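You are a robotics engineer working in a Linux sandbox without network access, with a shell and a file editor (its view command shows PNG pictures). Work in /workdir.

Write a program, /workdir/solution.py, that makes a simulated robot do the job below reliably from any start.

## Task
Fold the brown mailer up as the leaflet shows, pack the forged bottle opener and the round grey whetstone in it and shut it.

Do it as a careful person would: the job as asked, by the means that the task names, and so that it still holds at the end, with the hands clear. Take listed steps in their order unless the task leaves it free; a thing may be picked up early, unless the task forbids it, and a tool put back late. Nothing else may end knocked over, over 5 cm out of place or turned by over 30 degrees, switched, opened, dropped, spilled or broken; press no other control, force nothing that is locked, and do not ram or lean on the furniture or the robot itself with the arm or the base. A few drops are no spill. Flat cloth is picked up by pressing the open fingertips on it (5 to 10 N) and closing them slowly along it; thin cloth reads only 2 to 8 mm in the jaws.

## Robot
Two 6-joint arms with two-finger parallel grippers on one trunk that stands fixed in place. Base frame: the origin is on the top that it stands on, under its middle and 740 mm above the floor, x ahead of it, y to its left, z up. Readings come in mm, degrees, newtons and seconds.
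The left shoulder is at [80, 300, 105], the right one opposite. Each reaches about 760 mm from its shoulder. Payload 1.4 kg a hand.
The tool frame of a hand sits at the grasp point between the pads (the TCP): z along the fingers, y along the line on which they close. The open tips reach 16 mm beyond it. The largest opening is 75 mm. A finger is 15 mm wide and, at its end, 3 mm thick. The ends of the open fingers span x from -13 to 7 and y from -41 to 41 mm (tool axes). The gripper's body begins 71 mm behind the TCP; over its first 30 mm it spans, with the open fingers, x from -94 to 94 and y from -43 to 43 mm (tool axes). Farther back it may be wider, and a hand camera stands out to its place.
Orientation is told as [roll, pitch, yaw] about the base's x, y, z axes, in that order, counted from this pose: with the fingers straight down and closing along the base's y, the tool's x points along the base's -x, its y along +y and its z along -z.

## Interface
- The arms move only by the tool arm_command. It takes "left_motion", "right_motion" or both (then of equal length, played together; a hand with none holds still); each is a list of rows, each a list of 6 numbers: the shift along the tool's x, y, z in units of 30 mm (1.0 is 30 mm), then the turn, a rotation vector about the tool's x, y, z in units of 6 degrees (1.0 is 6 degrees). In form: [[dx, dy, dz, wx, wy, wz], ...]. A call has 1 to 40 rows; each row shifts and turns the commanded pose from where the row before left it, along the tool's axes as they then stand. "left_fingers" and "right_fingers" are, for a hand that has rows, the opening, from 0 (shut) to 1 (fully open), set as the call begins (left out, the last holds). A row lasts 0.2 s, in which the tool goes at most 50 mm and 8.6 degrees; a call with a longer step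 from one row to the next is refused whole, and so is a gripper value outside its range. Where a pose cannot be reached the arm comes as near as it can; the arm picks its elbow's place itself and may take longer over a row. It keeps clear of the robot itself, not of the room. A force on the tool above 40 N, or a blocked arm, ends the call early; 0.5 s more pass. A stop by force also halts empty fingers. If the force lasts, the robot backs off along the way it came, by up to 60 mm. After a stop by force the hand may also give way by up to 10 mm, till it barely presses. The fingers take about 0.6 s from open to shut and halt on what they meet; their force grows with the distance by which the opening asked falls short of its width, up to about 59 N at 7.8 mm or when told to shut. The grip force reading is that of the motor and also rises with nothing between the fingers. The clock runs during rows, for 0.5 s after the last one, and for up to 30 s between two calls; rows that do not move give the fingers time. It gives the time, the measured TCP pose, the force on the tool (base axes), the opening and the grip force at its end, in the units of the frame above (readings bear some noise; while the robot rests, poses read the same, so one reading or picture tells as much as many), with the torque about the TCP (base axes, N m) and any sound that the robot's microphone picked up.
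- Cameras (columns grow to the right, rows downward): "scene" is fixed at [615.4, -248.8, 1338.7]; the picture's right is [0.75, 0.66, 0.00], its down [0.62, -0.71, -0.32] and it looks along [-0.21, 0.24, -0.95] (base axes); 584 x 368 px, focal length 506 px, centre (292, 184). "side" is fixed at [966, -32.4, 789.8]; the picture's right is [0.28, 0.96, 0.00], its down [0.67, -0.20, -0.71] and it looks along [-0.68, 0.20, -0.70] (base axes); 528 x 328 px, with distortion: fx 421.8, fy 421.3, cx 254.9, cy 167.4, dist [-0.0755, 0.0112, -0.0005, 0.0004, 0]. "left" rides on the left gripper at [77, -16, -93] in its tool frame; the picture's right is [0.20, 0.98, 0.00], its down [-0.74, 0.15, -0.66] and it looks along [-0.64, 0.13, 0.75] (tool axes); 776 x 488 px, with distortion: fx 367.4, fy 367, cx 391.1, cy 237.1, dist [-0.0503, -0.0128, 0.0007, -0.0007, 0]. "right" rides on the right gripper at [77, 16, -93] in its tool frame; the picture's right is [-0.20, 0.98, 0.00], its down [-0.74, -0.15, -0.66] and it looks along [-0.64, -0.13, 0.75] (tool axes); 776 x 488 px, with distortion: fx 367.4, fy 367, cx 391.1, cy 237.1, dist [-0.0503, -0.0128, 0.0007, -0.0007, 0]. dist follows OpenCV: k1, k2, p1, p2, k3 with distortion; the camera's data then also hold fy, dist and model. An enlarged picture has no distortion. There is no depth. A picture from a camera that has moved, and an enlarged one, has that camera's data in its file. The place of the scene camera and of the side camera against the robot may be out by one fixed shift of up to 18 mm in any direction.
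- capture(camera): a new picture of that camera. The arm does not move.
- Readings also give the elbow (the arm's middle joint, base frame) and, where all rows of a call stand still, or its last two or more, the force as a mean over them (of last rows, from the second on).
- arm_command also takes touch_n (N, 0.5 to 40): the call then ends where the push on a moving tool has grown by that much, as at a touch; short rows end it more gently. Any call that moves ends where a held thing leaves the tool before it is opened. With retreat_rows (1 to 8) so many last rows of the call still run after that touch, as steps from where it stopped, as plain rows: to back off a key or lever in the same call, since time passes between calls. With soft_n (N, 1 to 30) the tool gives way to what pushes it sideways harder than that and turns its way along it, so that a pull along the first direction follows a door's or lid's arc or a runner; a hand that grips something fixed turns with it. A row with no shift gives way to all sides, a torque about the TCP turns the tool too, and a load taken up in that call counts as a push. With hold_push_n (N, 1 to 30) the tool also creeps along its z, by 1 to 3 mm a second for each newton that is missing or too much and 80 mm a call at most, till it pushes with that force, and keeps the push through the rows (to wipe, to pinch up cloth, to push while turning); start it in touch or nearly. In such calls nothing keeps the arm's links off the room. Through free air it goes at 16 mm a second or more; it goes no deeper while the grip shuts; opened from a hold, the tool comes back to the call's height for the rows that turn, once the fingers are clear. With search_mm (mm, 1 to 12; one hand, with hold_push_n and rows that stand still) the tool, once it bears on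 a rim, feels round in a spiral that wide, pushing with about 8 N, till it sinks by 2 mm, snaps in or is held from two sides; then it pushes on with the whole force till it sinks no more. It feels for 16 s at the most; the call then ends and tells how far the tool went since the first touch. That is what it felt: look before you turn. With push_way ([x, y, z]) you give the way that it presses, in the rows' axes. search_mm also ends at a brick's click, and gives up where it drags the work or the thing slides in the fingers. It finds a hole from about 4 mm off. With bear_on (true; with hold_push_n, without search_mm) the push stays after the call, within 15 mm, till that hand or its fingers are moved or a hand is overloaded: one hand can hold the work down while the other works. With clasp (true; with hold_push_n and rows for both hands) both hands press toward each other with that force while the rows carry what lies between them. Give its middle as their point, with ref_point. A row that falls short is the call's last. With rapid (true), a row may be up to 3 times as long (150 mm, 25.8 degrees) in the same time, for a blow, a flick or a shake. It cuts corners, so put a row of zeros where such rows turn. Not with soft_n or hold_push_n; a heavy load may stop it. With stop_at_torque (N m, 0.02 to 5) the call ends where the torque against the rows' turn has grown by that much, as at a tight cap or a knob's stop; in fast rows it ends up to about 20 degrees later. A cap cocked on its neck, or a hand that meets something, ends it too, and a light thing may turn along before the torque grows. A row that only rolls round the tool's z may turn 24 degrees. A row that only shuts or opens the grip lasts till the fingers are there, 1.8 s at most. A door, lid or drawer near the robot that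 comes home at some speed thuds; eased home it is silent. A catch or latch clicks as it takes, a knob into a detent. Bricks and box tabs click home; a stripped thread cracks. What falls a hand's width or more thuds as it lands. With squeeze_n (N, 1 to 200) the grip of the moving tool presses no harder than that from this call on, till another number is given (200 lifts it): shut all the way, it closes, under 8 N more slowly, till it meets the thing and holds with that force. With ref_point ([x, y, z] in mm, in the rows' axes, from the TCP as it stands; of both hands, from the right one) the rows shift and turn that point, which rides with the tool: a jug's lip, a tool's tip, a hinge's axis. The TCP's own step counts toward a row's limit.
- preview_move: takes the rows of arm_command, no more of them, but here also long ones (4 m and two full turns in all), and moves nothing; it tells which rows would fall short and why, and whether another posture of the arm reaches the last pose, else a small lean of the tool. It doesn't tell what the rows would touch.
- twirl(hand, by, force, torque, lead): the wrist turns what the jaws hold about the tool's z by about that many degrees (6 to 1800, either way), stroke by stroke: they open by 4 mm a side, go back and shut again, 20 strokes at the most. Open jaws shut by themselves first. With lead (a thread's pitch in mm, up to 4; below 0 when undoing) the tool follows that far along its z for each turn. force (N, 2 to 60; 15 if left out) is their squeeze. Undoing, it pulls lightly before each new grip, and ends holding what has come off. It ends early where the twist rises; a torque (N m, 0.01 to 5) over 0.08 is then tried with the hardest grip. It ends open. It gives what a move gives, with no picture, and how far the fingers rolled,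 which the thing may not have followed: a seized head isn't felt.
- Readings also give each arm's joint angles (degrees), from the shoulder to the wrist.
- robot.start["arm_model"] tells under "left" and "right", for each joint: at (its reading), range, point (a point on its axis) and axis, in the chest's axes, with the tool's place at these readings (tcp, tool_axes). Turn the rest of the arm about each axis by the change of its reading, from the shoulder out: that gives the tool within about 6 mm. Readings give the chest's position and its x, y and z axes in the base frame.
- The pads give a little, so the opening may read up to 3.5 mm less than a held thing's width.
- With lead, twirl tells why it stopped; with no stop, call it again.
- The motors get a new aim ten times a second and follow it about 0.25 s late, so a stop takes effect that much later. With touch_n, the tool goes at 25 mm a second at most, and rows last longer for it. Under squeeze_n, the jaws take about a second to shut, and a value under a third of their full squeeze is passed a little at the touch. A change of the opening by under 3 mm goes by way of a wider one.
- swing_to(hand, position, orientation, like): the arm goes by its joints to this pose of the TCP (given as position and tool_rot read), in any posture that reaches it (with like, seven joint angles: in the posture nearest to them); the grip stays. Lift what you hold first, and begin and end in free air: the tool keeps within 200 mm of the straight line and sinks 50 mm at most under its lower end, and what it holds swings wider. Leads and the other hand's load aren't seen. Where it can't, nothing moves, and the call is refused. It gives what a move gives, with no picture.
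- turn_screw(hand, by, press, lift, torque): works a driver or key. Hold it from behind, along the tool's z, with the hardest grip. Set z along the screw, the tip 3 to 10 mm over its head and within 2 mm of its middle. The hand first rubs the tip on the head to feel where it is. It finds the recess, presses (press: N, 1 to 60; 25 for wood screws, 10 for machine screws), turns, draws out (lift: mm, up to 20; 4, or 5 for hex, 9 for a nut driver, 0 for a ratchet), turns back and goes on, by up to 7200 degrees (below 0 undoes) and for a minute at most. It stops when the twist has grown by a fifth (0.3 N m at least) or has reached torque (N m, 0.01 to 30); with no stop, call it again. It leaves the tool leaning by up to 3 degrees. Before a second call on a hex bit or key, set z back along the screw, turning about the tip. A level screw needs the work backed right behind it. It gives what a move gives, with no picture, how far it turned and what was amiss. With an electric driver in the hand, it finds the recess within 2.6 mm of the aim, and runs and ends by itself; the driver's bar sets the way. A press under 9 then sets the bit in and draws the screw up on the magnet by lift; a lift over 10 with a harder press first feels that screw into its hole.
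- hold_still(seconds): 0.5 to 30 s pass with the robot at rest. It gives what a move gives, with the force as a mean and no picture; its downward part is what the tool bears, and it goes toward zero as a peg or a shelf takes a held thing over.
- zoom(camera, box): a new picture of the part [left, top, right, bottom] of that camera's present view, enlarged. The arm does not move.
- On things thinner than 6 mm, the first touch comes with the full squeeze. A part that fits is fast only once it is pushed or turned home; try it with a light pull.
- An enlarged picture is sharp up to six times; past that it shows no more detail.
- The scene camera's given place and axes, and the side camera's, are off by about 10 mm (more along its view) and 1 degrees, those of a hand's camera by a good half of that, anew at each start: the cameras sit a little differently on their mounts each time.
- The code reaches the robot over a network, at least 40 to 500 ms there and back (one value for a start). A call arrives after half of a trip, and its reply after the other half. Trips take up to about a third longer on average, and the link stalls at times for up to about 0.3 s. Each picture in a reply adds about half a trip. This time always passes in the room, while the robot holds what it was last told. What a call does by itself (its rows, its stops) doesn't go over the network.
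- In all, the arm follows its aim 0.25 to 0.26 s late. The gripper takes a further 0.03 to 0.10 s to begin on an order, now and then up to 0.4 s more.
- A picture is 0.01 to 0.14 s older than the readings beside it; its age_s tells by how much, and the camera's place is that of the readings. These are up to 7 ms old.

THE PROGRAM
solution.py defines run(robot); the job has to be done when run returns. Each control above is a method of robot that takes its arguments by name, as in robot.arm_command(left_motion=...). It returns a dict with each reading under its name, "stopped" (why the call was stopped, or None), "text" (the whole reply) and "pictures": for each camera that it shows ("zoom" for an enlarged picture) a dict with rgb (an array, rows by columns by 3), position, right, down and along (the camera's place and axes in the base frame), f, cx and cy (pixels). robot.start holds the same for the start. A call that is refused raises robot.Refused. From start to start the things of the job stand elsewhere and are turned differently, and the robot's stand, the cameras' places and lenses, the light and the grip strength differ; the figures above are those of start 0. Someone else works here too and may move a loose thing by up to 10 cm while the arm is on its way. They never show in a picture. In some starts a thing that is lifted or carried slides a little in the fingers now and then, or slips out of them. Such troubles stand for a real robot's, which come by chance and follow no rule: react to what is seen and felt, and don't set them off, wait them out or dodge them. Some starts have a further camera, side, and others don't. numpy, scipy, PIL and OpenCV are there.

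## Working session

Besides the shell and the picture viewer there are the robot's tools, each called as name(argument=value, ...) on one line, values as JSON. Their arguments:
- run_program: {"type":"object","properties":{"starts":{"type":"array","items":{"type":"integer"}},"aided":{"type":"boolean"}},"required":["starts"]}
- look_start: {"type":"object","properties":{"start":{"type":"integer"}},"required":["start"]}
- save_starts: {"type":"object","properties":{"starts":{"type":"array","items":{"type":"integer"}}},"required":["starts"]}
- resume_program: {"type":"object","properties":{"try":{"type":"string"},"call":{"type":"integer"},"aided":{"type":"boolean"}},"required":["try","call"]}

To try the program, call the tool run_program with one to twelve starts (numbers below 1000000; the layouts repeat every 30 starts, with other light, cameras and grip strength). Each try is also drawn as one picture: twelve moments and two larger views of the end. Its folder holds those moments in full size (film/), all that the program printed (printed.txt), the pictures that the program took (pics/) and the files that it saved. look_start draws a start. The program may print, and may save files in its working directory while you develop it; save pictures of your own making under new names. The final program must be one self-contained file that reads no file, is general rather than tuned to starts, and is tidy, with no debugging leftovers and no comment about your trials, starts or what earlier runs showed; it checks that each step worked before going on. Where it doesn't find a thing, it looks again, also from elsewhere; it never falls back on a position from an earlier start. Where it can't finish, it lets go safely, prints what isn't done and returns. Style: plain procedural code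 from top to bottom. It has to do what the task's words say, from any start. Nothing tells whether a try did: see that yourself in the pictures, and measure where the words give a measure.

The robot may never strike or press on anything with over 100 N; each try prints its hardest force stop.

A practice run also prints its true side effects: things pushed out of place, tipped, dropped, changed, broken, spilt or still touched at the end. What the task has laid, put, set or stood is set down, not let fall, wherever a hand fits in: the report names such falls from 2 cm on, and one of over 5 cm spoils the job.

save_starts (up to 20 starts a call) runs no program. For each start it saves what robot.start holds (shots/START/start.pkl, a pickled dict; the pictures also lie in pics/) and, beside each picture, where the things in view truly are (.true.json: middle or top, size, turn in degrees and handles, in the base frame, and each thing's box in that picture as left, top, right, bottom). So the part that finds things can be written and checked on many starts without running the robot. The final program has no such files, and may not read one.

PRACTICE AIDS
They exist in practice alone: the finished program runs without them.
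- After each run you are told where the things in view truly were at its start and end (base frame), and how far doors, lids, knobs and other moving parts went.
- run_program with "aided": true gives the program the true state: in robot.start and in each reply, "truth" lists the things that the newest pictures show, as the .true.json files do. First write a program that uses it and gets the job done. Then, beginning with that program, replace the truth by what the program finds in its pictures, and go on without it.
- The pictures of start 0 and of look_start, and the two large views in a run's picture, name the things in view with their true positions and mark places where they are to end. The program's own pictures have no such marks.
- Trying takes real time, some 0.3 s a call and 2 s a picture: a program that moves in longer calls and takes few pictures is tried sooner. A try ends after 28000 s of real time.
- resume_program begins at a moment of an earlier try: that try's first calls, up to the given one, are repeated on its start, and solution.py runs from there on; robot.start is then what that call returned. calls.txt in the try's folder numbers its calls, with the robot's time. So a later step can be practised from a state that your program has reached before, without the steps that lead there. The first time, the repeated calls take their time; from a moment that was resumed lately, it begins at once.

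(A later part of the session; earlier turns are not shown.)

```bash
cd /workdir; cat dev/see.py dev/fit.py dev/main.py
```

```text
def finger_points(opening, side):
    """Corners of one finger in the tool's frame, section by section."""
    return np.array([[(x, side * (opening / 2 + y), z) for x in (x0, x1) for y in (y0, y1)] for z, x0, x1, y0, y1 in FINGER], float)


def tool_view(hand):
    """A new picture of a hand's camera, with the camera's place in the tool's frame."""
    pic = dict(call("capture", camera=hand)["pictures"][hand])
    s = SIDE[hand]
    u, _, v = np.linalg.svd([[0.2028 * s, 0.9792, 0], [-0.7390, 0.1531 * s, -0.6561], [-0.6425, 0.1331 * s, 0.7547]])
    pic["right"], pic["down"], pic["along"] = u @ v
    pic["position"] = np.array([77.3, -15.7 * s, -93.2])
    return moved(pic, *state["mount"][hand], np.zeros(3))


def find_tip(pic, opening, side):
    """The middle of the last few pixels of a fingertip that is seen against the card."""
    tip, root = project(pic, [[3, side * (opening / 2 + 1.5), 16], [3, side * (opening / 2 + 4.5), -10]])[0]
    corner, ahead = tip.astype(int) - [60, 40], unit(tip - root)
    part = tint(cv2.GaussianBlur(pic["rgb"], (0, 0), 0.7))[corner[1]:corner[1] + 115, corner[0]:corner[0] + 120]
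    warmth = cv2.GaussianBlur(part[..., 0] + part[..., 1] + part[..., 2], (0, 0), 1.0)
    level = (np.percentile(warmth, 3) + np.percentile(warmth, 60)) / 2
    blob = cv2.morphologyEx((warmth < level).astype(np.uint8), cv2.MORPH_OPEN, np.ones((5, 5), np.uint8))
    count, labels, stats, _ = cv2.connectedComponentsWithStats(blob)
    if count < 2:
        return None
    points = np.argwhere(labels == 1 + np.argmax(stats[1:, 4]))[:, ::-1]
    end = points[np.argsort(points @ ahead)[-30:]].mean(0) + corner
    size = 4
    grid = (np.stack(np.meshgrid(*[np.arange(-16 * size, 16 * size + 1) / size] * 2), -1) + end)
    bright = sample(pic["rgb"].astype(np.float32), grid) @ np.array([0.6, 0.4, 0], np.float32)
    bright = cv2.GaussianBlur(bright, (0, 0), 2.0)
    near = np.linalg.norm(grid - end + 7 * ahead, axis=-1) < 3
    dark, light = np.median(bright[near]), np.median(bright[(grid - end) @ ahead > 7])
    if light < 1.25 * dark:
        return None
    blob = cv2.morphologyEx((bright < (dark + light) / 2).astype(np.uint8), cv2.MORPH_OPEN, np.ones((13, 13), np.uint8))
    labels = cv2.connectedComponents(blob)[1]
    points = grid[labels == np.median(labels[near])]
    return points[np.argsort(points @ ahead)[-70 * size * size:]].mean(0)


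def find_mount(hand):
    """Finds how a hand's camera sits, from its open fingertips over the card."""
    state["mount"][hand] = np.eye(3), np.zeros(3)
    pic, opening = tool_view(hand), 75.0
    tips = [find_tip(pic, opening, side) for side in (-1, 1)]
    if tips[0] is None or tips[1] is None:
        return False
    marks = np.array([[TIP_MARK[0], side * (opening / 2 + TIP_MARK[1]), TIP_MARK[2]] for side in (-1, 1)])
    spread, x = np.array([0.4, 0.4, 0.4, 6, 6, 6]), np.zeros(6)

    def mount(x):
        turn = Rotation.from_rotvec(np.radians(x[:3])).as_matrix()
        return turn, x[3:] + pic["position"] - turn @ pic["position"]

    def miss(x):
        return np.r_[(project(moved(pic, *mount(x), np.zeros(3)), marks)[0] - tips).ravel() / 0.5, x / spread]

    fit = least_squares(miss, x)
    state["mount"][hand] = mount(fit.x)
    return np.sum(fit.fun ** 2) < 60


TIP_MARK = (3.3, 1.8, 15.8)


def finger_mask(pic, opening):
    """Where the hand's own fingers are in its picture."""
    mask = np.zeros(pic["rgb"].shape[:2], np.uint8)
    for side in (-1, 1):
        sections = project(pic, finger_points(opening, side))[0]
        for a, b in zip(sections[:-1], sections[1:]):
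            cv2.fillConvexPoly(mask, cv2.convexHull(np.clip(np.r_[a, b], -3000, 3000).astype(np.int32)), 1)
    mask[int(0.8 * len(mask)):] = 1
    return cv2.dilate(mask, np.ones((17, 17), np.uint8))


def doubt(place=0.0, yaw=0.0):
    """Allows that the box has moved by about that much."""
    state["spread"][:3, :3] += np.diag([place, place, yaw]) ** 2


def look(hand, loose=None, reaches=(24, 12, 6, 4, 3), share=0.35):
    """Fits the mailer in a hand's picture; corrects the box's place, the arm's offsets and the loose folds."""
    pic = tool_view(hand)
    block, q = finger_mask(pic, width(hand)), joints_now(hand)
    own = slice(3, 9) if hand == "left" else slice(9, 15)
    change = np.abs(q - state["looked"][hand]).max()
    state["spread"][own, own] += np.eye(6) * (0.1 + 0.01 * min(change, 60)) ** 2
    state["looked"][hand] = q
    tip, axes = hand_pose(hand)
    slope, frame = np.zeros((6, 15)), box_frame()[1]
    arm = jacobian(hand, q + offsets(hand), TIP)
    slope[:3, own], slope[3:, own] = frame.T @ arm[3:], frame.T @ arm[:3]
    slope[3:, :2], slope[2, 2], slope[3:, 2] = -frame.T[:, :2], -1, -np.radians(np.cross(UP, tip))
    expected = slope @ state["spread"] @ slope.T
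    sd = np.sqrt(np.diag(expected))
    fit = fit_view(moved(pic, axes, tip - axes @ TIP, np.zeros(3)), state["folds"], loose or {},
                   2 * sd[:3] + 0.5, 2 * sd[3:] + 1.5, tip, reaches, block)
    if fit is None or fit["good"] < 40 or fit["share"] < share:
        return None
    noise = np.repeat((0.1, 0.2) if hand in state["calibrated"] else (1.5, 12), 3)
    gain = state["spread"] @ slope.T @ np.linalg.inv(expected + fit["cover"][:6, :6] + np.diag(noise ** 2))
    state["belief"] += gain @ fit["change"][:6]
    state["spread"] = (np.eye(15) - gain @ slope) @ state["spread"]
    state["folds"] = fit["folds"]
    return fit


def see(hand, loose=None):
    """Looks; where the mailer isn't as expected, looks again with more doubt."""
    fit = look(hand, loose)
    if fit is None:
        doubt(15, 5)
        fit = look(hand, {name: 2 * spread for name, spread in (loose or {}).items()}, WIDE)
    if fit is None:
        raise Stuck("the mailer does not look as it should")


def confirm(hand, name, least, loose):
    """Checks that a panel stays folded at least that far."""
    see(hand, {**loose, name: UNSURE})
    if fold(name) < least:
        raise Stuck("the %s panel stands at only %.0f degrees" % (name.rstrip("+-"), fold(name)))


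def begin(robot):
    state.update(robot=robot, reply=robot.start, belief=np.zeros(15), folds={}, calibrated=set(), locked=set(), things={}, carrying=None, clicks=0,
                 spread=np.diag([15.0, 15, 2] + [0.7, 1, 1, 2.5, 2.5, 2.5] * 2) ** 2)
    state["shift"] = {camera: np.zeros(3) for camera in ("scene", "side") if camera in robot.start["pictures"]}
    state["not at"], state["ring side"], state["misses"] = {OPENER: [], STONE: []}, 1, dict.fromkeys(SIDE, 0)
    for key in ("goal", "aim", "extra", "lead", "slack", "bias", "mount", "looked"):
        state[key] = {}
    for hand in SIDE:
        q = joints_now(hand)
        state["goal"][hand], state["looked"][hand], state["aim"][hand] = q, q, forward(hand, q)
        for key in ("extra", "lead", "bias"):
            state[key][hand] = np.zeros(6)
        state["slack"][hand] = np.array([0.33, 0.75, 0.5, 0.33, 0.5, 0.5])
        state["mount"][hand] = np.eye(3), np.zeros(3)


EDGES = edge_samples(4.0)
# A fold with this spread is sought at all angles from flat to square.
UNSURE = 40
WIDE = (40, 24, 12, 6, 4, 3)


def hidden(eye, points, own, turns, shifts):
    """Which points (box frame) lie behind some panel other than their own."""
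    out = np.zeros(len(points), bool)
    for i, name in enumerate(NAMES):
        e, p = (eye - shifts[i]) @ turns[i], (points - shifts[i]) @ turns[i]
        for level in (0.4, CARD - 0.4):
            t = (level - e[2]) / np.where(np.abs(p[:, 2] - e[2]) < 1e-6, 1e-6, p[:, 2] - e[2])
            hit = e[:2] + t[:, None] * (p[:, :2] - e[:2])
            out |= (own != i) & (t > 0) & (t < 1) & inside(name, hit, 0.3) & (np.abs(p[:, 2] - level) > 2)
    return out


def outlines(eye, folds):
    """The edges that show from a place: panel, point and outward normal in the flat cut, and kind
    (0 a rim, 1 a flat crease, 2 a bent one)."""
    panel, xy, normal, beyond = EDGES
    turns, shifts = panel_frames(folds)
    eyes = np.einsum("nji,nj->ni", turns, eye - shifts)
    inner = eyes[:, 2] > CARD / 2
    bend = np.array([folds.get(name, 0.0) for name in NAMES])[np.maximum(panel, beyond)] * (beyond >= 0)
    mitre = CARD / 2 * np.tan(np.radians(np.minimum(bend, 100)) / 2) * np.where(inner[panel], -1, 1)
    near = np.c_[xy + normal * mitre[:, None], CARD * inner[panel]]
    alike = inner[panel] == inner[beyond]
    kind = np.where((beyond >= 0) & alike, 1 + (np.abs(bend) > 20), 0)
    keep = (beyond < 0) | alike | ~inner[panel]
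    sight = eyes[panel] - near
    thick = (beyond < 0) & (np.sum(sight[:, :2] * normal, 1) > 0.3 * np.linalg.norm(sight, axis=1))
    far = near * [1, 1, -1] + [0, 0, CARD]
    panel, flat, normal, kind = (np.concatenate([a[keep], b[thick]]) for a, b in ((panel, panel), (near, far), (normal, normal), (kind, kind)))
    shown = ~hidden(eye, np.einsum("nij,nj->ni", turns[panel], flat) + shifts[panel], panel, turns, shifts)
    return panel[shown], flat[shown], normal[shown], kind[shown]


def fit_edges(pic, colour, block, folds, keys, about, spread, x, reaches):
    """Draws the model onto the nearest edges; x holds the camera's turn and shift and the changes of the folds."""
    height, width = colour.shape[:2]

    def guess(x):
        turn = Rotation.from_rotvec(np.radians(x[:3])).as_matrix()
        return moved(pic, turn, x[3:6], about), {**folds, **{k: folds.get(k, 0) + d for k, d in zip(keys, x[6:])}}

    def place(x, flat, index):
        cam, f = guess(x)
        turns, shifts = panel_frames(f)
        return project(cam, np.einsum("nij,nj->ni", turns[index], flat) + shifts[index])

    brown = None
    for reach in reaches:
        cam, f = guess(x)
        panel, flat, normal, kind = outlines(cam["position"], f)
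        uv, depth = place(x, flat, panel)
        along = place(x, flat + np.c_[-normal[:, 1], normal[:, 0], 0 * depth], panel)[0] - uv
        inward = place(x, flat - np.c_[normal, 0 * depth], panel)[0] - uv
        across = np.stack([along[:, 1], -along[:, 0]], 1) / (np.linalg.norm(along, axis=1)[:, None] + 1e-9)
        across *= -np.sign(np.sum(across * inward, 1))[:, None]
        scale = -np.sum(across * inward, 1)
        ok = (depth > 30) & (uv[:, 0] > 3) & (uv[:, 0] < width - 4) & (uv[:, 1] > 3) & (uv[:, 1] < height - 4)
        ok &= (scale > 0.05 * pic["f"] / np.maximum(depth, 1)) & (sample(block, np.clip(uv, -9, 2000)[None])[0] == 0)
        if ok.sum() < 12:
            return None
        index, flat, uv, across, scale, kind = panel[ok], flat[ok], uv[ok], across[ok], scale[ok], kind[ok, None]
        steps = np.arange(-reach - 8, reach + 8.1, 1.0)
        line = sample(colour, uv[:, None] + across[:, None] * steps[None, :, None])
        if brown is None or reach < 20:
            within = sample(colour, (uv - across * np.minimum(8 * scale, 25)[:, None])[None])[0]
            warm = within[within[:, 1] > 0.02]
            if len(warm) < 8:
                return None
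            warm = warm[warm[:, 1] + warm[:, 2] >= np.percentile(warm[:, 1] + warm[:, 2], 40)]
            brown = np.median(warm, 0)
        like = np.clip(1.3 - np.hypot((line[..., 1] - brown[1]) / 0.16, (line[..., 2] - brown[2]) / 0.22), 0, 1)
        like *= np.clip((line[..., 0] - brown[0] + 1.3) / 0.4, 0, 1)
        n = 2 * reach + 1

        def mean(a, lo, hi):
            return np.mean([a[:, 8 + k:8 + k + n] for k in range(lo, hi + 1)], 0)

        wide = 7 if reach > 15 else 3
        card_in, card_out = mean(like, -wide, -1), mean(like, 1, wide)
        jump = mean(line, 1, 1) - mean(line, -1, -1)
        sharp = np.sqrt(jump[..., 0] ** 2 + 2 * jump[..., 1] ** 2 + 2 * jump[..., 2] ** 2)
        valley = np.minimum(mean(line[..., 0], -8, -5), mean(line[..., 0], 5, 8)) - mean(line[..., 0], -1, 1)
        rim = np.clip(card_in - card_out, 0, 1) if reach > 15 else np.minimum(sharp * 4, 1 + sharp / 4) * card_in
        crease = np.where(kind == 2, np.minimum(sharp * 6, 1 + sharp / 4), np.clip(valley * 12, 0, 2)) * card_in * card_out
        score, offsets = np.where(kind == 0, rim, crease), steps[8:8 + n]
        best = np.argmax(score * np.exp(-0.5 * (offsets / reach) ** 2), 1)
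        rows = np.arange(len(best))
        a, b, c = (score[rows, np.clip(best + k, 0, n - 1)] for k in (-1, 0, 1))
        found = offsets[best] + np.clip(0.5 * (a - c) / np.minimum(a - 2 * b + c, -1e-6), -0.5, 0.5)
        weight = np.clip((b - 0.2) / 0.5, 0, 1) * (best > 0) * (best < n - 1) * np.where(kind[:, 0] == 0, 1.0, 0.25)
        target = uv + across * found[:, None]
        for tight in (0.6, 0.35, 0.25):
            now = place(x, flat, index)[0]
            miss = np.sum((target - now) * across, 1)
            slope = np.stack([np.sum((place(x + 0.05 * e, flat, index)[0] - now) * across, 1) / 0.05 for e in np.eye(len(x))], 1)
            noise = max(tight * reach, 1.0)
            w = weight / (1 + (miss / noise) ** 2) ** 2 / (2.5 * noise) ** 2
            info = slope.T @ (slope * w[:, None]) + np.diag(1 / spread ** 2)
            x = x + np.linalg.solve(info, slope.T @ (w * miss) - x / spread ** 2)
    cam, f = guess(x)
    good = (np.abs(miss) < 1.5) & (weight > 0.1)
    merit = good.sum() - 0.3 * (~good).sum() - 2 * np.sum((x / spread) ** 2) - 12 * np.sum(np.abs(x[6:]) > 25)
    return {"camera": cam, "folds": f, "change": x, "cover": np.linalg.inv(info), "sd": np.sqrt(np.diag(np.linalg.inv(info))), "good": int(good.sum()),
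            "merit": merit, "share": good.mean(), "marks": (now, good)}


def fit_view(pic, folds, loose, turn_sd, shift_sd, about, reaches, block):
    """Fits a camera (in the box's frame) and the loose folds {name: spread} to a picture, from several guesses."""
    colour = tint(cv2.GaussianBlur(pic["rgb"], (0, 0), 0.8))
    spread = np.concatenate([np.broadcast_to(turn_sd, 3), np.broadcast_to(shift_sd, 3), list(loose.values())])
    fits, steps = [], np.diag(spread)

    def attempt(x, reaches):
        fit = fit_edges(pic, colour, block, folds, list(loose), about, spread, x, reaches)
        fits.extend([fit] if fit else [])
        return max(fits, key=lambda fit: fit["merit"], default=None)

    best = attempt(0 * spread, reaches)
    if best is None or best["share"] < 0.8:
        for step in (steps[3], -steps[3], steps[4], -steps[4]):
            best = attempt(step, reaches)
    for i in range(6, len(spread) if best else 0):
        if spread[i] >= UNSURE:
            for angle in np.arange(0, 100, 12) - folds.get(list(loose)[i - 6], 0):
                best = attempt(np.where(steps[i], angle, best["change"]), (12, 6, 4, 3))
        elif best["share"] < 0.8:
            for step in (steps[i], -steps[i]):
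                best = attempt(best["change"] + step, (12, 6, 4, 3))
    return best


def centre_tray():
    grasp_wall(-1, 88)
    let_go_wall(-1)
    move("left", [porch(-1)], step=25, turn=8)


def let_go():
    """Sets down what is carried, opens the fingers, draws the hands back along them and raises the arms."""
    if state["carrying"]:
        (name, hand), state["carrying"] = state["carrying"], None
        place, axes = hand_pose(hand)
        state["things"][name][:2] = from_box(*place[:2])
        if width(hand) > JAWS[name][1]:
            with suppress(Stuck):
                move(hand, [pose([*place[:2], 0], axes)], step=5, touch_n=10)
    for s, hand in HAND.items():
        place, axes = hand_pose(hand)
        with suppress(Stuck):
            move(hand, [pose(place, axes)])
        with suppress(Stuck):
            grip(hand, width(hand) + 14)
            if place[2] < 230:
                move(hand, [pose(place - 60 * axes[:, 2] + up * UP, axes) for up in (0, 25)], step=15)
        with suppress(Stuck):
            if fold("back") > 30 and np.linalg.norm(place[:2]) < 230:
                move(hand, [aside(s)], step=25, turn=8)
    swing({hand: [ALOFT] for hand in SIDE}, dict.fromkeys(SIDE, 40))


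def spring_back():
    """Walls that are not locked open again once they are let go."""
    limits = {} if state["locked"] else {"front": 74, "back": 72}
    for s in HAND.keys() - state["locked"]:
        limits.update({name + TAG[s]: most for name, most in (("outer", 52), ("top", 48), ("front ear", 82), ("back ear", 82))})
    state["folds"].update({name: most for name, most in limits.items() if fold(name) > most})


def find_again(unsure):
    """Finds the mailer anew from above, and with the hands' cameras how these panels stand."""
    for camera in state["shift"]:
        found, score = find_mailer(picture(camera), state["belief"][:2], 180, state["belief"][2] + np.arange(-42, 43, 3))
        print("   again", camera, found, score)
        if score > 0.25:
            state["belief"][:3] = found
            break
    doubt(10, 4)
    if state["folds"]:
        view = beside if len(state["locked"]) == 2 and fold("lid") < 30 else porch
        travel({HAND[s]: [aside(s), view(s)] for s in HAND})
        loose = {"front": 9, "back": 9, **dict.fromkeys(unsure, UNSURE)}
        if not any([look(hand, loose, WIDE) for hand in SIDE]):
            raise Stuck("the mailer does not look as it should")


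def attempt(step, arguments, unsure):
    """Does a step. Where it goes wrong, frees the hands, takes a new look and tries again;
    but where the room blocks an arm, it only lets go."""
    for again in range(4):
        try:
            if again:
                find_again(unsure)
            step(*arguments)
            return True
        except Stuck as trouble:
            print("Trouble: %s." % trouble); say("RETRY")
            if "blocked" in str(trouble) and not state["carrying"]:
                with suppress(Stuck):
                    play(dict.fromkeys(SIDE, []), dict.fromkeys(SIDE, 40), 2)
                break
            with suppress(Stuck):
                let_go()
            spring_back()
    return False


# What is done, by which function with which arguments, and the panels that it folds.
STEPS = [
    ("find the things", survey, [], []),
    ("set the bottle opener aside", clear_away, [OPENER], []),
    ("set the whetstone aside", clear_away, [STONE], []),
    ("slide the mailer into place", place_mailer, [], []),
    ("lift the front wall", prise, [], ["front"]),
    ("raise the front and back walls", raise_walls, [], ["back", "front"]),
    ("turn the right ears in", fold_ears, [1], ["front ear+", "back ear+"]),
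    ("turn the left ears in", fold_ears, [-1], ["front ear-", "back ear-"]),
    ("lock the right side wall", close_side, [1], ["outer+", "top+", "inner+"]),
    ("lock the left side wall", close_side, [-1], ["outer-", "top-", "inner-"]),
    ("set the tray straight", centre_tray, [], []),
    ("pack the bottle opener", pack, [OPENER], []),
    ("pack the whetstone", pack, [STONE], []),
    ("crease the lid's wings", crease_wings, [], ["wing+", "wing-"]),
    ("fold the right wing in", fold_wing, [1], ["wing+"]),
    ("fold the left wing in", fold_wing, [-1], ["wing-"]),
    ("fold the tuck", crease_tuck, [1], ["tuck"]),
    ("shut the lid", shut_lid, [1], ["lid", "tuck"]),
]


def run(robot):
    begin(robot)
    for i, (_, *step) in enumerate(STEPS):
        if not attempt(*step):
            print("Not done: %s." % "; ".join(text for text, *_ in STEPS[i:]))
            return
    with suppress(Stuck):
        travel({HAND[s]: [aside(s)] for s in HAND})
    print("The mailer is folded, packed and shut.")
```

```bash
cd /workdir; cat dev/carry.py
```

```text
# For each thing: the jaws' opening round it, the widths at which they hold it, and half its length.
JAWS = {OPENER: (40, 11, 25), STONE: (75, 48, 59)}
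EXTENT = {OPENER: 67, STONE: 28}


def foot(hand):
    return np.array([60.0, 300 * SIDE[hand]])


def bearing(way):
    return np.degrees(np.arctan2(way[1], way[0]))


def heading_to(degrees):
    return np.array([np.cos(np.radians(degrees)), np.sin(np.radians(degrees))])


def from_box(x, y):
    centre, frame = box_frame()
    return (centre + frame @ [x, y, 0])[:2]


def on_table(stance, up=0.0, push=0.0):
    """The waypoint of a stance: the fingertips' x, y, z in the base frame, the heading toward which the hand leans
    and has its camera, that lean, and its lean aside."""
    x, y, z, heading, tilt, side = stance
    toward = spin(UP, heading - state["belief"][2]) @ X
    return pose(to_box([x, y, z + up]), spin(toward, side) @ leaning(toward, tilt, toward), push=-push * UP)


def across(hand, start, end):
    """Waypoints from one stance to another that keep clear of the arm's own foot."""
    ends = np.array([start, end], float)
    ends[:, :2] -= foot(hand)
    ends[:, 3] = [wrapped(stance[3] - bearing(-stance[:2])) for stance in ends]
    least, way = np.linalg.norm(ends[:, :2], axis=1).min(), []
    for t in np.linspace(0, 1, 7)[1:]:
        stance = ends[0] + t * (ends[1] - ends[0])
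        stance[3] += bearing(-stance[:2])
        stance[:2] = foot(hand) + stance[:2] * max(1, min(least + 150 * min(t, 1 - t), 260) / np.linalg.norm(stance[:2]))
        way.append(on_table(stance))
    return way


def leaflet_room(places):
    """How far places are from the leaflet's stand."""
    x, y, yaw = state["leaflet"]
    local = (places - [x, y]) @ spin(UP, yaw)[:2, :2]
    return np.linalg.norm(np.maximum(np.abs(local - [0, 96]) - [210, 96], 0), axis=-1)


def body_room(hand, waypoint):
    """Roughly how far a hand keeps from the robot's post and feet and from the leaflet."""
    place, axes = forward(hand, solve(hand, waypoint)[0])
    corners = [[x, y, z] for x, half, z in ((0, 25, 16), (-50, 35, -35), (-94, 43, -80), (104, 25, -105), (-44, 35, -190)) for y in (-half, half)]
    points = place + corners @ axes.T
    post = np.linalg.norm(points[:, :2] - [10, 0], axis=1) - np.where(points[:, 2] < 70, 62, 30)
    feet = [np.linalg.norm(np.maximum(np.abs(points[:, :2] - foot(h)) - [0, 45] * (points[:, 2:] < 50), 0), axis=1) - 75 for h in SIDE]
    return min(post.min(), np.min(feet), leaflet_room(points[:, :2]).min() - 15)


def way_is_clear(hand, waypoints):
    """Asks the robot whether the arm gets through these waypoints without meeting itself."""
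    goals = [solve(hand, waypoint) for waypoint in waypoints]
    if min(room for _, _, room in goals) < 1:
        return False
    rows, (p, r), q = [], state["aim"][hand], state["goal"][hand]
    for goal, _, _ in goals:
        count = min(int(np.abs(goal - q).max() / 8) + 1, 40 // len(goals))
        for t in np.arange(1, count + 1) / count:
            p1, r1 = forward(hand, q + t * (goal - q))
            rows.append([float(v) for v in np.r_[r.T @ (p1 - p) / 30, turn_of(r.T @ r1) / 6]])
            p, r = p1, r1
        q = goal
    return "fall short" not in call("preview_move", **{hand + "_motion": rows})["text"]


def lookouts():
    """Pictures of the table from ever more places; the arms move only when one more is asked for."""
    yield from map(picture, state["shift"])
    swing({hand: [ALOFT] for hand in SIDE}, dict.fromkeys(SIDE, 75))
    for hand in SIDE:
        for turn, roll in ((0, 105), (35, 105), (35, -105), (0, -105)):
            swing({hand: [np.add(ALOFT, [turn, 0, 0, 12, 0, roll])]})
            pictures = [picture(hand)] + [picture("scene")] * (turn > 0 and roll > 0)
            swing({hand: [ALOFT]})
            yield from pictures


def search(name, pictures=()):
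    """Looks for a thing all over the table, but not on the leaflet, in the tray or where a close look missed it."""
    best, (*middle, yaw) = (None, 0.5), state["leaflet"]
    leaflet = [[*middle, 0] + spin(UP, yaw) @ [x, *point] for x in (-205, 205) for point in ((5, 0), (110, 230), (185, 0))]
    tray = [[*from_box(x, y), z] for x, y, z in product((-110, 110), (-65, 65), (0, 110))]
    for pic in chain(pictures, lookouts()):
        pic = {**pic, "mask": pic["mask"].copy()}
        for place in state["not at"][name]:
            (u, v), depth = project(pic, [*place[:2], 8])
            if depth > 100:
                cv2.circle(pic["mask"], (int(u), int(v)), int(40 * pic["f"] / depth), 1, -1)
        for corners in [leaflet] + [tray] * bool(state["locked"]):
            outline, depth = project(pic, corners)
            if depth.min() > 30:
                cv2.fillConvexPoly(pic["mask"], cv2.convexHull(np.clip(outline, -3000, 3000).astype(np.int32)), 1)
        best = max(best, find_thing(name, pic, np.array([300.0, 0]), 720, 4.0), key=lambda match: match[1])
        print("   search", name, best)
        if best[1] > 0.64:
            break
    if best[0] is None:
        raise Stuck("the %s is nowhere to be seen" % name)
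    state["things"][name] = best[0]


def grasps(name, hand):
    """Ways to take a thing, the best first: hand, shift along it, turn against it, lean and lean aside."""
    x, y, yaw = state["things"][name]
    home, rated = bearing(foot(hand) - [x, y]) - yaw, []
    if name == STONE:
        ways = [(0, home + turn, 0) for turn in (0, -25, 25, -50, 50, -80, 80)]
    else:
        ways = product((8, -15, -35), (0, 180), (0, -10, 10, -20, 20, -30, 30))
    for (shift, turn, side), tilt in product(ways, (25, 17, 32, 8, 37, 42, 46, -4)):
        grasp = hand, shift, turn, tilt, side
        stations = [on_table(stance_for(state["things"][name], grasp), up) for up in (0, 25)]
        room = min(solve(hand, waypoint)[2] for waypoint in stations)
        if room > 2:
            cost = abs(tilt - 25) + 1.5 * abs(side) + abs(shift - 8) / 2 + abs(wrapped(turn - home)) / 20
            rated.append((cost - 2 * min(room, 10) - 1.5 * min(body_room(hand, stations[0]), 30), grasp))
    return [grasp for _, grasp in sorted(rated)]


def effort(name, hand):
    """How ill a hand is suited to take a thing: far from it, with an unknown camera, or after missing."""
    distance = np.linalg.norm(foot(hand) - state["things"][name][:2])
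    return distance / 100 + 40 * (hand not in state["calibrated"]) + 20 * state["misses"][hand]


def stance_for(thing, grasp):
    """The stance of a grasp on a thing that lies at (x, y, yaw)."""
    _, shift, turn, tilt, side = grasp
    place = thing[:2] + heading_to(thing[2]) * shift - heading_to(thing[2] + turn) * max(4, tilt / 3 - 5)
    return np.r_[place, max(2, tilt - 37), thing[2] + turn, tilt, side]


def overlook(name, hand, stance, share):
    """A stance above another, drawn back by that share of what brings the whole thing into the camera's view."""
    heading = heading_to(stance[3])
    back = share * (EXTENT[name] - 26 + (state["things"][name][:2] - stance[:2]) @ heading)
    above = np.r_[stance[:2] + back * heading, 50, stance[3], min(stance[4], 17), stance[5]]
    for _ in range(30):
        if solve(hand, on_table(above))[2] > 4:
            return above
        above[:2] += 8 * unit(foot(hand) - above[:2])
    return stance + [0, 0, 23, 0, 0, 0]


def descent(stance, margin=0):
    """The way down to a stance, or one that is that much nearer to the robot's post."""
    stance = np.r_[stance[:2] + margin * unit([10, 0] - stance[:2]), stance[2:]]
    return [on_table(stance, 20), on_table(stance)]


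def gate(hand, z=96):
    """The stance beside the folded tray through which a hand comes and goes."""
    s = -SIDE[hand]
    return np.r_[from_box(230 * s, 48), z, state["belief"][2] + 90 - 100 * s, 22, 0]


def aside(s):
    """Where the hand on side s leaves the tray to the other."""
    return pose([255 * s, 15, 125], posed(s, 22, -4, 20))


def close_look(name, hand):
    """Finds a thing under a hand's camera, and tells whether it lies about as expected. If it doesn't show, what
    the fingers hide is filled in from a second picture. A thing that is not found is forgotten."""
    expected, pic = state["things"].pop(name), picture(hand)
    found, score = find_thing(name, pic, expected[:2], 150, 2.0)
    if score < 0.55:
        grip(hand, 0)
        shut = picture(hand)
        pic.update(rgb=np.where(pic["mask"][..., None], shut["rgb"], pic["rgb"]), mask=pic["mask"] & shut["mask"])
        found, score = find_thing(name, pic, expected[:2], 150, 2.0)
    if score < 0.45:
        found, score = find_thing(name, pic, expected[:2], 40, 2.0)
        score *= 1.4
    print("   near", found, score, expected)
    if score < 0.45:
        if from_above(pic, expected, 30, 3, 8)[1].mean() > 0.7:
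            state["not at"][name].append(expected)
        else:
            state["misses"][hand] += 1
        return False
    if name == STONE:
        found[2] = expected[2]
    elif score < 0.65 and abs(wrapped(found[2] - expected[2])) > 160:
        found[2] += 180
    state["things"][name] = found
    return np.linalg.norm(found[:2] - expected[:2]) < 55 and abs(wrapped(found[2] - expected[2])) < 25


def pick_up(name, grasp, above):
    """Grips a thing in this way or a like one and lifts it a little. Gives the grasp and the hand's stance, or None."""
    hand, thing = grasp[0], state["things"][name]
    grip(hand, JAWS[name][0])
    for grasp in [grasp] + [other for other in grasps(name, hand) if abs(wrapped(other[2] - grasp[2])) < 30][:30]:
        stance = stance_for(thing, grasp)
        if way_is_clear(hand, descent(stance, 4)):
            break
    else:
        state["misses"][hand] += 1
        return None
    move(hand, descent(stance)[:1], step=10)
    move(hand, descent(stance)[1:], step=10)
    grip(hand, 0)
    if not JAWS[name][1] < width(hand) < JAWS[name][2]:
        state["misses"][hand] += 1
        grip(hand, JAWS[name][0])
        move(hand, [on_table(stance, 25), on_table(above)])
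        return None
    state["carrying"] = name, hand
    late = (from_box(*hand_pose(hand)[0][:2]) - stance[:2]) @ heading_to(thing[2]) * (name == OPENER)
    move(hand, [on_table(stance, 25)], step=10); say("lifted %.0f" % late, hand)
    return (hand, grasp[1] + late, *grasp[2:]), stance + [0, 0, 25, 0, 0, 0]


def approach(name, hand, tray):
    """A grasp that the arm gets to, the stance from which the hand looks at the thing first, and the way there."""
    def plan(share):
        above = overlook(name, hand, stance, share)
        way = across(hand, gate(hand), above) if tray else [on_table(above)]
        return way_is_clear(hand, way + descent(stance, 6)) and (grasp, above, way)

    ways = grasps(name, hand)[:80]
    first = 3 * state["misses"][hand] % max(len(ways[:25]), 1)
    for rank, grasp in enumerate(ways[first:] + ways[:first]):
        stance = stance_for(state["things"][name], grasp)
        steep = plan(0)
        found = (steep or rank < 5) and (plan(1) or plan(0.5) or steep)
        if found:
            return found


def take(name, hands, tray):
    """Looks at a thing from near by, grips it and lifts it a little. Gives the grasp and the stance, if it did."""
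    for hand in hands:
        if tray:
            travel({hand: [on_table(gate(hand))]})
        grip(hand, JAWS[name][0])
        found = approach(name, hand, tray)
        if not found:
            continue
        grasp, above, way = found
        print("   grasp", name, grasp, above)
        travel({hand: way})
        if body_room(hand, way[-1]) > 20:
            grip(hand, 75)
        taken = close_look(name, hand) and pick_up(name, grasp, above)
        if not taken and tray:
            travel({hand: way[-2::-1] + [on_table(gate(hand))]}, {hand: JAWS[name][0]})
        elif not taken:
            swing({hand: [ALOFT]}, {hand: JAWS[name][0]})
        return taken
    raise Stuck("the %s is out of reach" % name)


def set_down(name, hand, stance, up):
    """Lowers the thing in the hand till it rests, lets go and lifts the hand that far."""
    if width(hand) < JAWS[name][1]:
        raise Stuck("the %s slipped out of the fingers" % name)
    move(hand, [on_table(stance, 10), on_table(stance), on_table(stance, 0, 2)], step=5); say("down", hand)
    state["carrying"], state["things"][name][:2] = None, stance[:2]
    move(hand, [on_table(stance, 1)], width(hand) + 9, rest=2)
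    move(hand, [on_table(stance, up)], step=15)


def ground_map(pictures):
    """Places on a grid, and how far each is from the table's edge and from whatever stands on the table."""
    cell, centre = 10.0, np.array([300.0, 0])
    seen = ground = 0
    for pic in pictures:
        colour, valid = from_above(pic, centre, 800, cell, 0)
        light, warmth = ground_of(colour, valid)
        seen = seen + valid.astype(np.float32)
        wood = (warmth > -0.05) & (warmth < 0.4) & (np.abs(light) < 0.4) & (colour[..., 1] > -0.05)
        ground = ground + (valid & wood).astype(np.float32)
    share = sum(weight * cv2.GaussianBlur(ground, (0, 0), blur) for weight, blur in ((1, 2), (0.05, 8)))
    share /= sum(weight * cv2.GaussianBlur(seen, (0, 0), blur) for weight, blur in ((1, 2), (0.05, 8))) + 0.002
    steps = np.arange(-800, 801, cell)
    grid = centre + np.stack(np.meshgrid(steps, steps), -1)
    free = share > 0.62
    for place in [[10, 0], *map(foot, SIDE), *state["things"].values(), state["belief"]]:
        free |= np.linalg.norm(grid - place[:2], axis=-1) < 65
    free |= leaflet_room(grid) < 40
    room = cv2.distanceTransform(free.astype(np.uint8), cv2.DIST_L2, 5) * cell
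    labels = cv2.connectedComponents((room > 45).astype(np.uint8))[1]
    return grid, room * (labels == labels.flat[np.linalg.norm(grid - state["belief"][:2], axis=-1).argmin()])


def card_room(places):
    """How far places are from where the flat mailer lies, slides and turns."""
    start, end = state["belief"][:3], spot_for(state["belief"][2])
    rim = EDGES[1][::6] @ spin(UP, start[2])[:2, :2].T
    room = np.linalg.norm(places - TURNING_SPOT, axis=-1) - 250
    for t in np.linspace(0, 1, 6):
        room = np.minimum(room, cKDTree(rim + start[:2] + t * (end - start)[:2]).query(places)[0])
    return room


def in_the_way(name):
    """Whether a thing lies where the mailer passes, or between the arms' feet, where the tray would bar the way."""
    x, y, yaw = state["things"][name]
    ends = np.array([x, y]) + np.outer([-1, 0, 1], heading_to(yaw)) * (EXTENT[name] - 28)
    return card_room(ends).min() < -5 or x < 200 and abs(y) < 220


def parking(name, hand, grid, room):
    """Places for a thing that is in the way, the best first, and the room that the best leaves. Where this hand
    has none, they are places at which the other hand can take the thing over."""
    def distance(place):
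        return np.linalg.norm(grid - place[:2], axis=-1)

    thing, other = state["things"][name], state["things"][STONE if name == OPENER else OPENER]
    reach = distance(foot(hand))
    passage = np.min([leaflet_room(thing[:2] + t * (grid - thing[:2])) for t in np.linspace(0.3, 1, 12)], 0)
    room = np.min([room - 70, distance(other) - 110, passage - 90, (reach - 200) / 2, 580 - reach, grid[..., 0] - 100], 0)
    clear = np.min([room, card_room(grid) - EXTENT[name], grid[..., 1] * SIDE[hand] - 80], 0)
    if clear.max() > -15:
        merit = np.minimum(clear, 45) - distance(thing) / 40
    else:
        merit = np.min([room, 520 - distance(foot(hand) * [1, -1]), grid[..., 0] - 160], 0).clip(None, 15) - distance(thing) / 10
    return [grid.reshape(-1, 2)[i] for i in np.argsort(-merit, None)[:40:4]], clear.max()


def park(name):
    """Moves a thing out of the mailer's way."""
    places = {hand: parking(name, hand, *state["ground"]) for hand in SIDE}
    taken = take(name, sorted(SIDE, key=lambda hand: effort(name, hand) - np.clip(places[hand][1], -20, 5)), False)
    if taken:
        grasp, start = taken
        hand = grasp[0]
        for place, turn in ((place, turn) for place in places[hand][0] for turn in (0, 40, -40, 80, -80)):
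            thing = np.r_[place, bearing(foot(hand if places[hand][1] > -15 else HAND[SIDE[hand]]) - place) + turn - grasp[2]]
            end = stance_for(thing, grasp)
            way = across(hand, start, end + [0, 0, 30, 0, 0, 0])
            if min(body_room(hand, waypoint) for waypoint in way[2:]) > 10 and way_is_clear(hand, way + [on_table(end)]):
                print("   park", thing, places[hand][1])
                state["things"][name] = thing
                move(hand, way, step=25)
                break
        else:
            state["misses"][hand] += 1
            end = start - [0, 0, 25, 0, 0, 0]
        set_down(name, hand, end, 35)
        swing({hand: [ALOFT]})


def survey():
    """Finds the flat mailer, the leaflet and the two things, and maps the table."""
    first = {camera: picture(camera) for camera in state["shift"]}
    rise()
    best = None, 0.15
    for pic in chain(first.values(), lookouts()):
        best = max(best, find_mailer(pic, np.array([300.0, 0]), 520, range(0, 360, 5)), key=lambda match: match[1])
        print("   blank", best)
        if best[1] > 0.55:
            break
    if best[0] is None:
        raise Stuck("the mailer is nowhere to be seen")
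    state["belief"][:3] = best[0]
    for hand, _ in best_spots():
        for point in good_spots(hand)[:3]:
            if hand not in state["calibrated"] and elbow_room(hand, point) > (0 if state["calibrated"] else -60):
                hover({hand: point})
                swing({hand: [ALOFT]})
    pictures = []
    for camera, shift in state["shift"].items():
        now = picture(camera)
        found, score = find_mailer(now, state["belief"][:2], 70, state["belief"][2] + np.arange(-4, 5, 2))
        error = np.r_[state["belief"][:2] - found[:2], 0] if score > 0.3 else np.zeros(3)
        shift += error
        pictures += [{**pic, "position": now["position"] + error} for pic in (now, first[camera])]
    pictures += lookouts()
    found, score = find_leaflet([pic for pic in pictures if "fixed" in pic])
    state["leaflet"] = found if score > 0.38 else np.array([9e3, 0, 0])
    print("   leaflet", found, score, state["shift"])
    if leaflet_room(TURNING_SPOT) < 200:
        raise Stuck("the leaflet stands where the mailer has to be folded")
    for name in JAWS:
        search(name, pictures)
    state["ground"] = ground_map(pictures)


def clear_away(name):
    """Sets a thing aside if it lies where the mailer is to be slid and folded."""
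    for _ in range(6):
        if name not in state["things"]:
            search(name)
        if not in_the_way(name):
            return
        park(name)
    raise Stuck("the %s is still in the way" % name)


def tray_room(hand, stance, opening):
    """How far a hand keeps from the open tray's walls and lid."""
    place, axes = on_table(stance)[:2]
    fingers = [np.linspace(part[:-1], part[1:], 4) for part in (finger_points(opening, side) for side in (-1, 1))]
    body = [[x, y, -71] for x in (-94, -40, 10) for y in (-43, 43)] + [[x, y - 16 * SIDE[hand], -86] for x in (70, 81, 92, 104) for y in (-17, 0, 17)]
    x, y, z = (place + (np.r_[np.reshape(fingers, (-1, 3)), body] - TIP) @ axes.T).T
    walls = np.maximum(np.abs(np.maximum(np.abs(x) - 95, np.abs(y) - 55)) - 5, z - 62)
    q = solve(hand, on_table(stance))[0]
    link = box_frame()[1].T @ about(2, -SIDE[hand] * np.radians(q[0])) @ about(1, np.radians(q[1:4].sum()))
    motor = place - axes @ (TOOL + TIP) - 95 * link[:, 0]
    return min(walls.min(), np.min(53 + 0.06 * z - y), 20 + 0.06 * motor[2] - motor[1])


def stances_in_tray(name, grasp):
    """Ways to lay a thing in the tray, the best first: the opener askew in front, the stone behind its tail."""
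    hand, shift, turn, tilt, side = grasp
    if name == OPENER:
        state["ring side"] = ring = -SIDE[hand] * (-1 if turn else 1)
        spots = [(ring * x, y, 90 - ring * (90 - skew)) for x, y, skew in ((8, -14, 11), (8, -11, 13), (8, -7, 16), (8, -6, 11))]
    else:
        spots = [(-state["ring side"] * x, y, -90 - turn) for x, y in ((42, 16), (38, 12), (31, 8))]
    rated = []
    for rank, (x, y, yaw) in enumerate(spots):
        for lean, aside in product((5, 10, 15, 20, 25, 30), (-16, -8, 0, 8, 16)):
            stance = stance_for(np.r_[from_box(x, y), state["belief"][2] + yaw], (hand, shift, turn, lean, aside))
            stance[2] = CARD + max(2, tilt - 37) + np.radians(abs(lean - tilt)) * (EXTENT[name] - 10) * 0.7
            if min(solve(hand, on_table(stance, up))[2] for up in (0, 96 - stance[2])) > 2:
                room = tray_room(hand, stance, width(hand) + 9)
                rated.append((4 * rank + abs(lean - tilt) + abs(aside - side) - 4 * min(room, 5), room, *stance))
    print("   tray", np.array(sorted(rated)[:2]))
    return [np.array(row[2:]) for row in sorted(rated)]


def carry_in(name, grasp, start):
    """Carries a thing low over the table, lifts it over the side wall and lays it in the tray."""
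    hand, s = grasp[0], -SIDE[grasp[0]]
    low = np.r_[gate(hand, start[2] + 5)[:4], min(grasp[3], 30), 0]
    move(hand, across(hand, start, low) + [on_table(gate(hand))], step=25); say("gate", hand)
    doubt(3, 1.5)
    look(hand, {"back": 3, "front": 3})
    for end in stances_in_tray(name, grasp)[:12]:
        height = 96 + 1.5 * max(abs(lean - grasp[3]) for lean in (end[4], gate(hand)[4])) * EXTENT[name] / 67
        over = np.r_[end[:2] - 14 * box_frame()[1][:2, 1] * (name == STONE), height, end[3:]]
        side = np.r_[from_box(130 * s, -18), height, over[3] + wrapped(gate(hand)[3] - over[3]) / 4, over[4:]]
        way = [on_table(stance) for stance in (gate(hand, height), side, over)]
        if way_is_clear(hand, way + [on_table(end)]):
            break
    else:
        raise Stuck("the %s cannot be brought into the tray" % name)
    move(hand, way, step=18); say("over", hand); shot("over")
    end[:2] += np.clip(over[:2] - from_box(*hand_pose(hand)[0][:2]), -10, 10) * 0.7
    move(hand, [on_table(end, 45)], step=15); say("in", hand)
    set_down(name, hand, end, 45); shot("down")
    move(hand, way[::-1], step=25)
    travel({hand: [aside(s)]})
    before = state["belief"][:2].copy()
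    doubt(3, 1.5)
    see(hand, {"back": 3, "lid": 3})
    if np.linalg.norm(state["belief"][:2] - before) > 20:
        raise Stuck("the tray was pushed aside")


def pack(name):
    travel({HAND[s]: [aside(s)] for s in HAND})
    for _ in range(6):
        if name not in state["things"]:
            search(name)
        place = state["things"][name][:2]
        if np.all(np.abs(to_box([*place, 0])[:2]) < [80, 45]):
            return
        taken = take(name, ["left" if place[1] > 0 else "right"], True)
        if taken:
            carry_in(name, *taken)
    raise Stuck("the %s could not be picked up" % name)
```

```bash
cd /workdir; cat dev/clear.py dev/dbg.py dev/wrap.py | head -150; ls runs | tail -30; ls runs/080_start217 runs/078_start182 | head -40
```

```text
"""clearance between the hand and the panels"""
exec(''.join(open(f'/workdir/dev/{p}.py').read() for p in('model','fit','arm','see','job')))
np.set_printoptions(precision=1,suppress=True,linewidth=220)
state['folds']={}; state['belief']=np.r_[BENCH,np.zeros(12)]
def _box(x0,x1,y0,y1,z0,z1,d=5):
    g=np.stack(np.meshgrid(*[np.linspace(a,b,max(int((b-a)/d)+1,2)) for a,b in((x0,x1),(y0,y1),(z0,z1))]),-1).reshape(-1,3)
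    return g[np.any(np.isclose(g,[x0,y0,z0])|np.isclose(g,[x1,y1,z1]),1)]
_C={}
def hand_points(hand,w):
    if (hand,w) in _C: return _C[hand,w]
    F=np.array(FINGER+[(-71,-85,10,0,26)],float); P={}; s=SIDE[hand]
    for sd in(-1,1):
        pts=[]
        for z in np.r_[np.arange(16,-20,-2.),np.arange(-20,-72,-4.)]:
            x0,x1,y0,y1=[np.interp(-z,-F[:,0],F[:,k]) for k in(1,2,3,4)]; q=_box(x0,x1,y0,y1,z,z,2.5 if z>-20 else 4); q=np.unique(q,axis=0)
            q=q[np.isclose(q[:,0],x0)|np.isclose(q[:,0],x1)|np.isclose(q[:,1],y0)|np.isclose(q[:,1],y1)]; q[:,1]=sd*(q[:,1]+w/2); pts.append(q)
        P['f%+d'%sd]=np.vstack(pts)
    P['rail']=_box(-94,10,-43,43,-92,-71); P['motor']=_box(-72,-16,-28,28,-195,-92,7); P['cam']=np.r_[_box(70,104,-16*s-17,-16*s+17,-122,-86),_box(-20,70,-8*s-10,-8*s+10,-126,-108,7)]
    _C[hand,w]=P; return P
def pdist(name,q):
    a=np.array(PANELS[name][3],float); e=np.roll(a,-1,0)-a; d=q[:,None,:2]-a; t=np.clip(np.sum(d*e,-1)/np.sum(e*e,1),0,1)
    r=np.linalg.norm(d-t[...,None]*e,axis=-1).min(1)*~inside(name,q[:,:2]); return np.hypot(r,np.maximum(abs(q[:,2]-1.5)-1.5,0))
def clearance(hand,wp,w,folds,names=NAMES,far=12):
    place,axes,point,_=wp; T,S=panel_frames(folds); out={}
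    for k,P in hand_points(hand,w).items():
        Q=(P-point)@axes.T+place
        if Q[:,2].min()<far: out[k,'table']=Q[:,2].min()
        for n in names:
            i=NAMES.index(n); q=(Q-S[i])@T[i]; q=q[abs(q[:,2]-1.5)<far]
            if len(q):
                d=pdist(n,q).min()
                if d<far: out[k,n]=d
    return out
def show(c): return ' '.join('%s/%s=%.0f'%(*k,v) for k,v in sorted(c.items(),key=lambda t:t[1]))


# ---- development only ----
import os, builtins, pickle, copy, base64, zlib, time as _time
np.set_printoptions(precision=1, suppress=True, linewidth=220)
_LOG = open('log.txt', 'w'); _D = {'n': 0, 'log': [], 'truth': {}, 'looks': 0}
def print(*a): builtins.print(*a, file=_LOG, flush=True)
def _note(r):
    for t in r.get('truth') or []: _D['truth'][t['name'].replace('brown mailer ', '')] = dict(t, n=_D['n'])
_call = call
def call(name, **a):
    r = _call(name, **a); _D['n'] += 1; _note(r)
    rem = [l for l in r['text'].split('\n') if l and not l.startswith(('stops so far', 'time', 'left_', 'right_', 'chest', 'left joints', 'right joints'))] if name == 'arm_command' else []
    if rem: print('   REMARK', _D['n'], rem)
    _D['log'].append([_D['n'], name, {k: v for k, v in r.items() if k != 'pictures'}, snap()])
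    if len(_D['log']) % 10 == 0: dump()
    return r
def snap(): return copy.deepcopy({k: v for k, v in state.items() if k != 'robot'} | {'reply': {k: v for k, v in state['reply'].items() if k not in ('pictures', 'truth', 'arm_model')}})
def dump(): pickle.dump(_D['log'], open('log.pkl', 'wb'))
TN = {'front wall': 'front', 'back wall': 'back', 'lid': 'lid', 'tuck flap': 'tuck'}
for _s, _t in (('right', '+'), ('left', '-')):
    for _a, _b in (('outer wall', 'outer'), ('wall top', 'top'), ('inner wall', 'inner'), ('front ear', 'front ear'), ('back ear', 'back ear'), ('lid wing', 'wing')):
        TN[_s + ' ' + _a] = _b + _t
def true_folds(): return {TN[k]: t['now'] for k, t in _D['truth'].items() if k in TN}
def true_box(): b = _D['truth']['brown mailer']; return np.array([*b['centre'][:2], b['yaw']])
def say(tag='', *hands):
    out = [tag, '#%d' % _D['n'], 't%.0f' % state['reply']['time']]
    for h in hands:
        p, r = hand_pose(h); out += [h[0].upper(), p.round().astype(int), 'w%.0f' % width(h), 'off', (p - hand_goal(h)).round().astype(int)]
    if 'brown mailer' in _D['truth']:
        b = _D['truth']['brown mailer']
        out += ['| box', true_box().astype(int), b['centre'][2], b['tilt'], ' '.join('%s%s=%.0f' % ('' if t['n'] == _D['n'] else '~', TN[k].replace('front ear', 'fe').replace('back ear', 'be'), t['now']) for k, t in _D['truth'].items() if k in TN and abs(t['now']) > 0.9)]
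    print(*out)
def mark(name): _D['log'][-1][3] = snap(); print('MARK', name, _D['n']); dump()
def restore(robot, blob):
    _D['n'], s, _D['truth'] = pickle.loads(zlib.decompress(base64.b64decode(blob))); state.update({'clicks': 0, 'locked': set(), 'misses': dict.fromkeys(SIDE, 0), **s}); state['robot'] = robot
_look = look
def look(hand, *a, **k):
    fit = _look(hand, *a, **k)
    _D['log'][-1][3] = snap()
    if fit is None: print('   look', hand, _D['n'], 'FAILED'); return None
    im = fit['camera']['rgb'][:, :, ::-1].copy()
    for u, g in zip(*fit['marks']): cv2.circle(im, (int(round(u[0] * 16)), int(round(u[1] * 16))), 18, (0, 255, 0) if g else (0, 0, 255), -1, cv2.LINE_AA, 4)
    cv2.putText(im, '%d %s' % (_D['n'], hand), (5, 24), 0, 0.8, (0, 255, 255), 2); cv2.imwrite('fit_%03d.jpg' % _D['n'], im)
    loose = (a[0] if a else k.get('loose')) or {}
    print('   look', hand, _D['n'], 'good', fit['good'], '%.2f' % fit['share'], 'chg', fit['change'][:6], 'box', state['belief'][:3], 'dq', offsets(hand), ' '.join('%s=%.0f(%.0f)' % (n, fit['folds'][n], s) for n, s in zip(loose, fit['sd'][6:])))
    return fit
def shot(*a, **k): pass
def force(h):
    q = joints_now(h); dq = state['goal'][h] + state['extra'][h] - q
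    return box_frame()[1].T @ np.linalg.lstsq(np.degrees(jacobian(h, q, TIP)[:3]).T[:5] / STIFFNESS[:5, None], np.radians(dq)[:5], rcond=None)[0]
def fine(t):
    F = true_folds()
    if 'top' + t in F: print('       ', ' '.join('%s=%.1f' % (k, F[k + t]) for k in ('outer', 'top', 'inner')), 'grip', state['reply'][HAND[1 if t == '+' else -1] + '_grip_force'], state['reply'][HAND[1 if t == '+' else -1] + '_width'])
def things_true():
    return ' '.join('%s %s z%d t%d'%(k[-6:],np.r_[t['centre'][:2],t['yaw']].astype(int),t['centre'][2],t.get('tilt',0)) for k,t in _D['truth'].items() if k[-6:] in('opener','tstone'))
def wrap(s,limit=120):
    """breaks long lines inside brackets, at the shallowest comma or operator"""
    import tokenize,io
    for _ in range(600):
        L=s.split('\n'); stack=[]; cands={}
        toks=list(tokenize.generate_tokens(io.StringIO(s).readline))
        for i,t in enumerate(toks):
            row,col=t.start
            if t.type==tokenize.OP and t.string in '([{': stack.append(t.end[1]); continue
            if t.type==tokenize.OP and t.string in ')]}': stack.pop(); continue
            if not stack or len(L[row-1])<=limit or toks[i+1].start[0]!=row or toks[i+1].type==tokenize.NL: continue
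            if t.string==',' and t.type==tokenize.OP and L[row-1][t.end[1]]==' ': cands.setdefault(row,[]).append((len(stack),1,t.end[1],stack[-1]))
            elif toks[i-1].end[0]==row and toks[i-1].type!=tokenize.NL and L[row-1][col-1]==' ' and L[row-1][:col].strip():
                k={'for':0,'if':0.2,'else':0.2,'and':1.3,'or':1.3,'+':1.6,'-':1.6,'%':1.6}.get(t.string)
                if k is not None and L[row-1][t.end[1]]==' ': cands.setdefault(row,[]).append((len(stack),k,col-1,stack[-1]))
        for row in sorted(cands):
            l=L[row-1]; ind=len(l)-len(l.lstrip())
            ok=[c for c in cands[row] if c[2]<=limit and c[2]-c[3]>4]
            if not ok: continue
            c=min(ok,key=lambda c:(2*c[0]+c[1]+3.1*(c[3]+len(l)-c[2]-1>limit),-c[2]))
            L[row-1]=l[:c[2]]+'\n'+' '*c[3]+l[c[2]+1:]
            s='\n'.join(L); break
        else: return s
    return s
075_start74
075_start77
075_start82
075_start86
076_start144
077_start144
078_start170
078_start171
078_start172
078_start173
078_start174
078_start177
078_start180
078_start182
078_start184
078_start192
078_start194
078_start196
079_start194
080_start200
080_start203
080_start210
080_start212
080_start213
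080_start214
080_start217
080_start218
080_start220
080_start224
080_start229
runs/078_start182:
calls.txt
film
film.png
fit_007.jpg
fit_012.jpg
fit_069.jpg
fit_075.jpg
fit_077.jpg
fit_078.jpg
fit_084.jpg
fit_086.jpg
fit_087.jpg
fit_093.jpg
fit_095.jpg
fit_096.jpg
fit_102.jpg
fit_104.jpg
fit_105.jpg
fit_111.jpg
fit_113.jpg
fit_114.jpg
fit_120.jpg
fit_123.jpg
fit_125.jpg
fit_136.jpg
fit_138.jpg
fit_145.jpg
fit_148.jpg
fit_151.jpg
fit_165.jpg
fit_177.jpg
fit_181.jpg
fit_186.jpg
fit_190.jpg
fit_193.jpg
fit_196.jpg
fit_198.jpg
fit_201.jpg
fit_205.jpg
```

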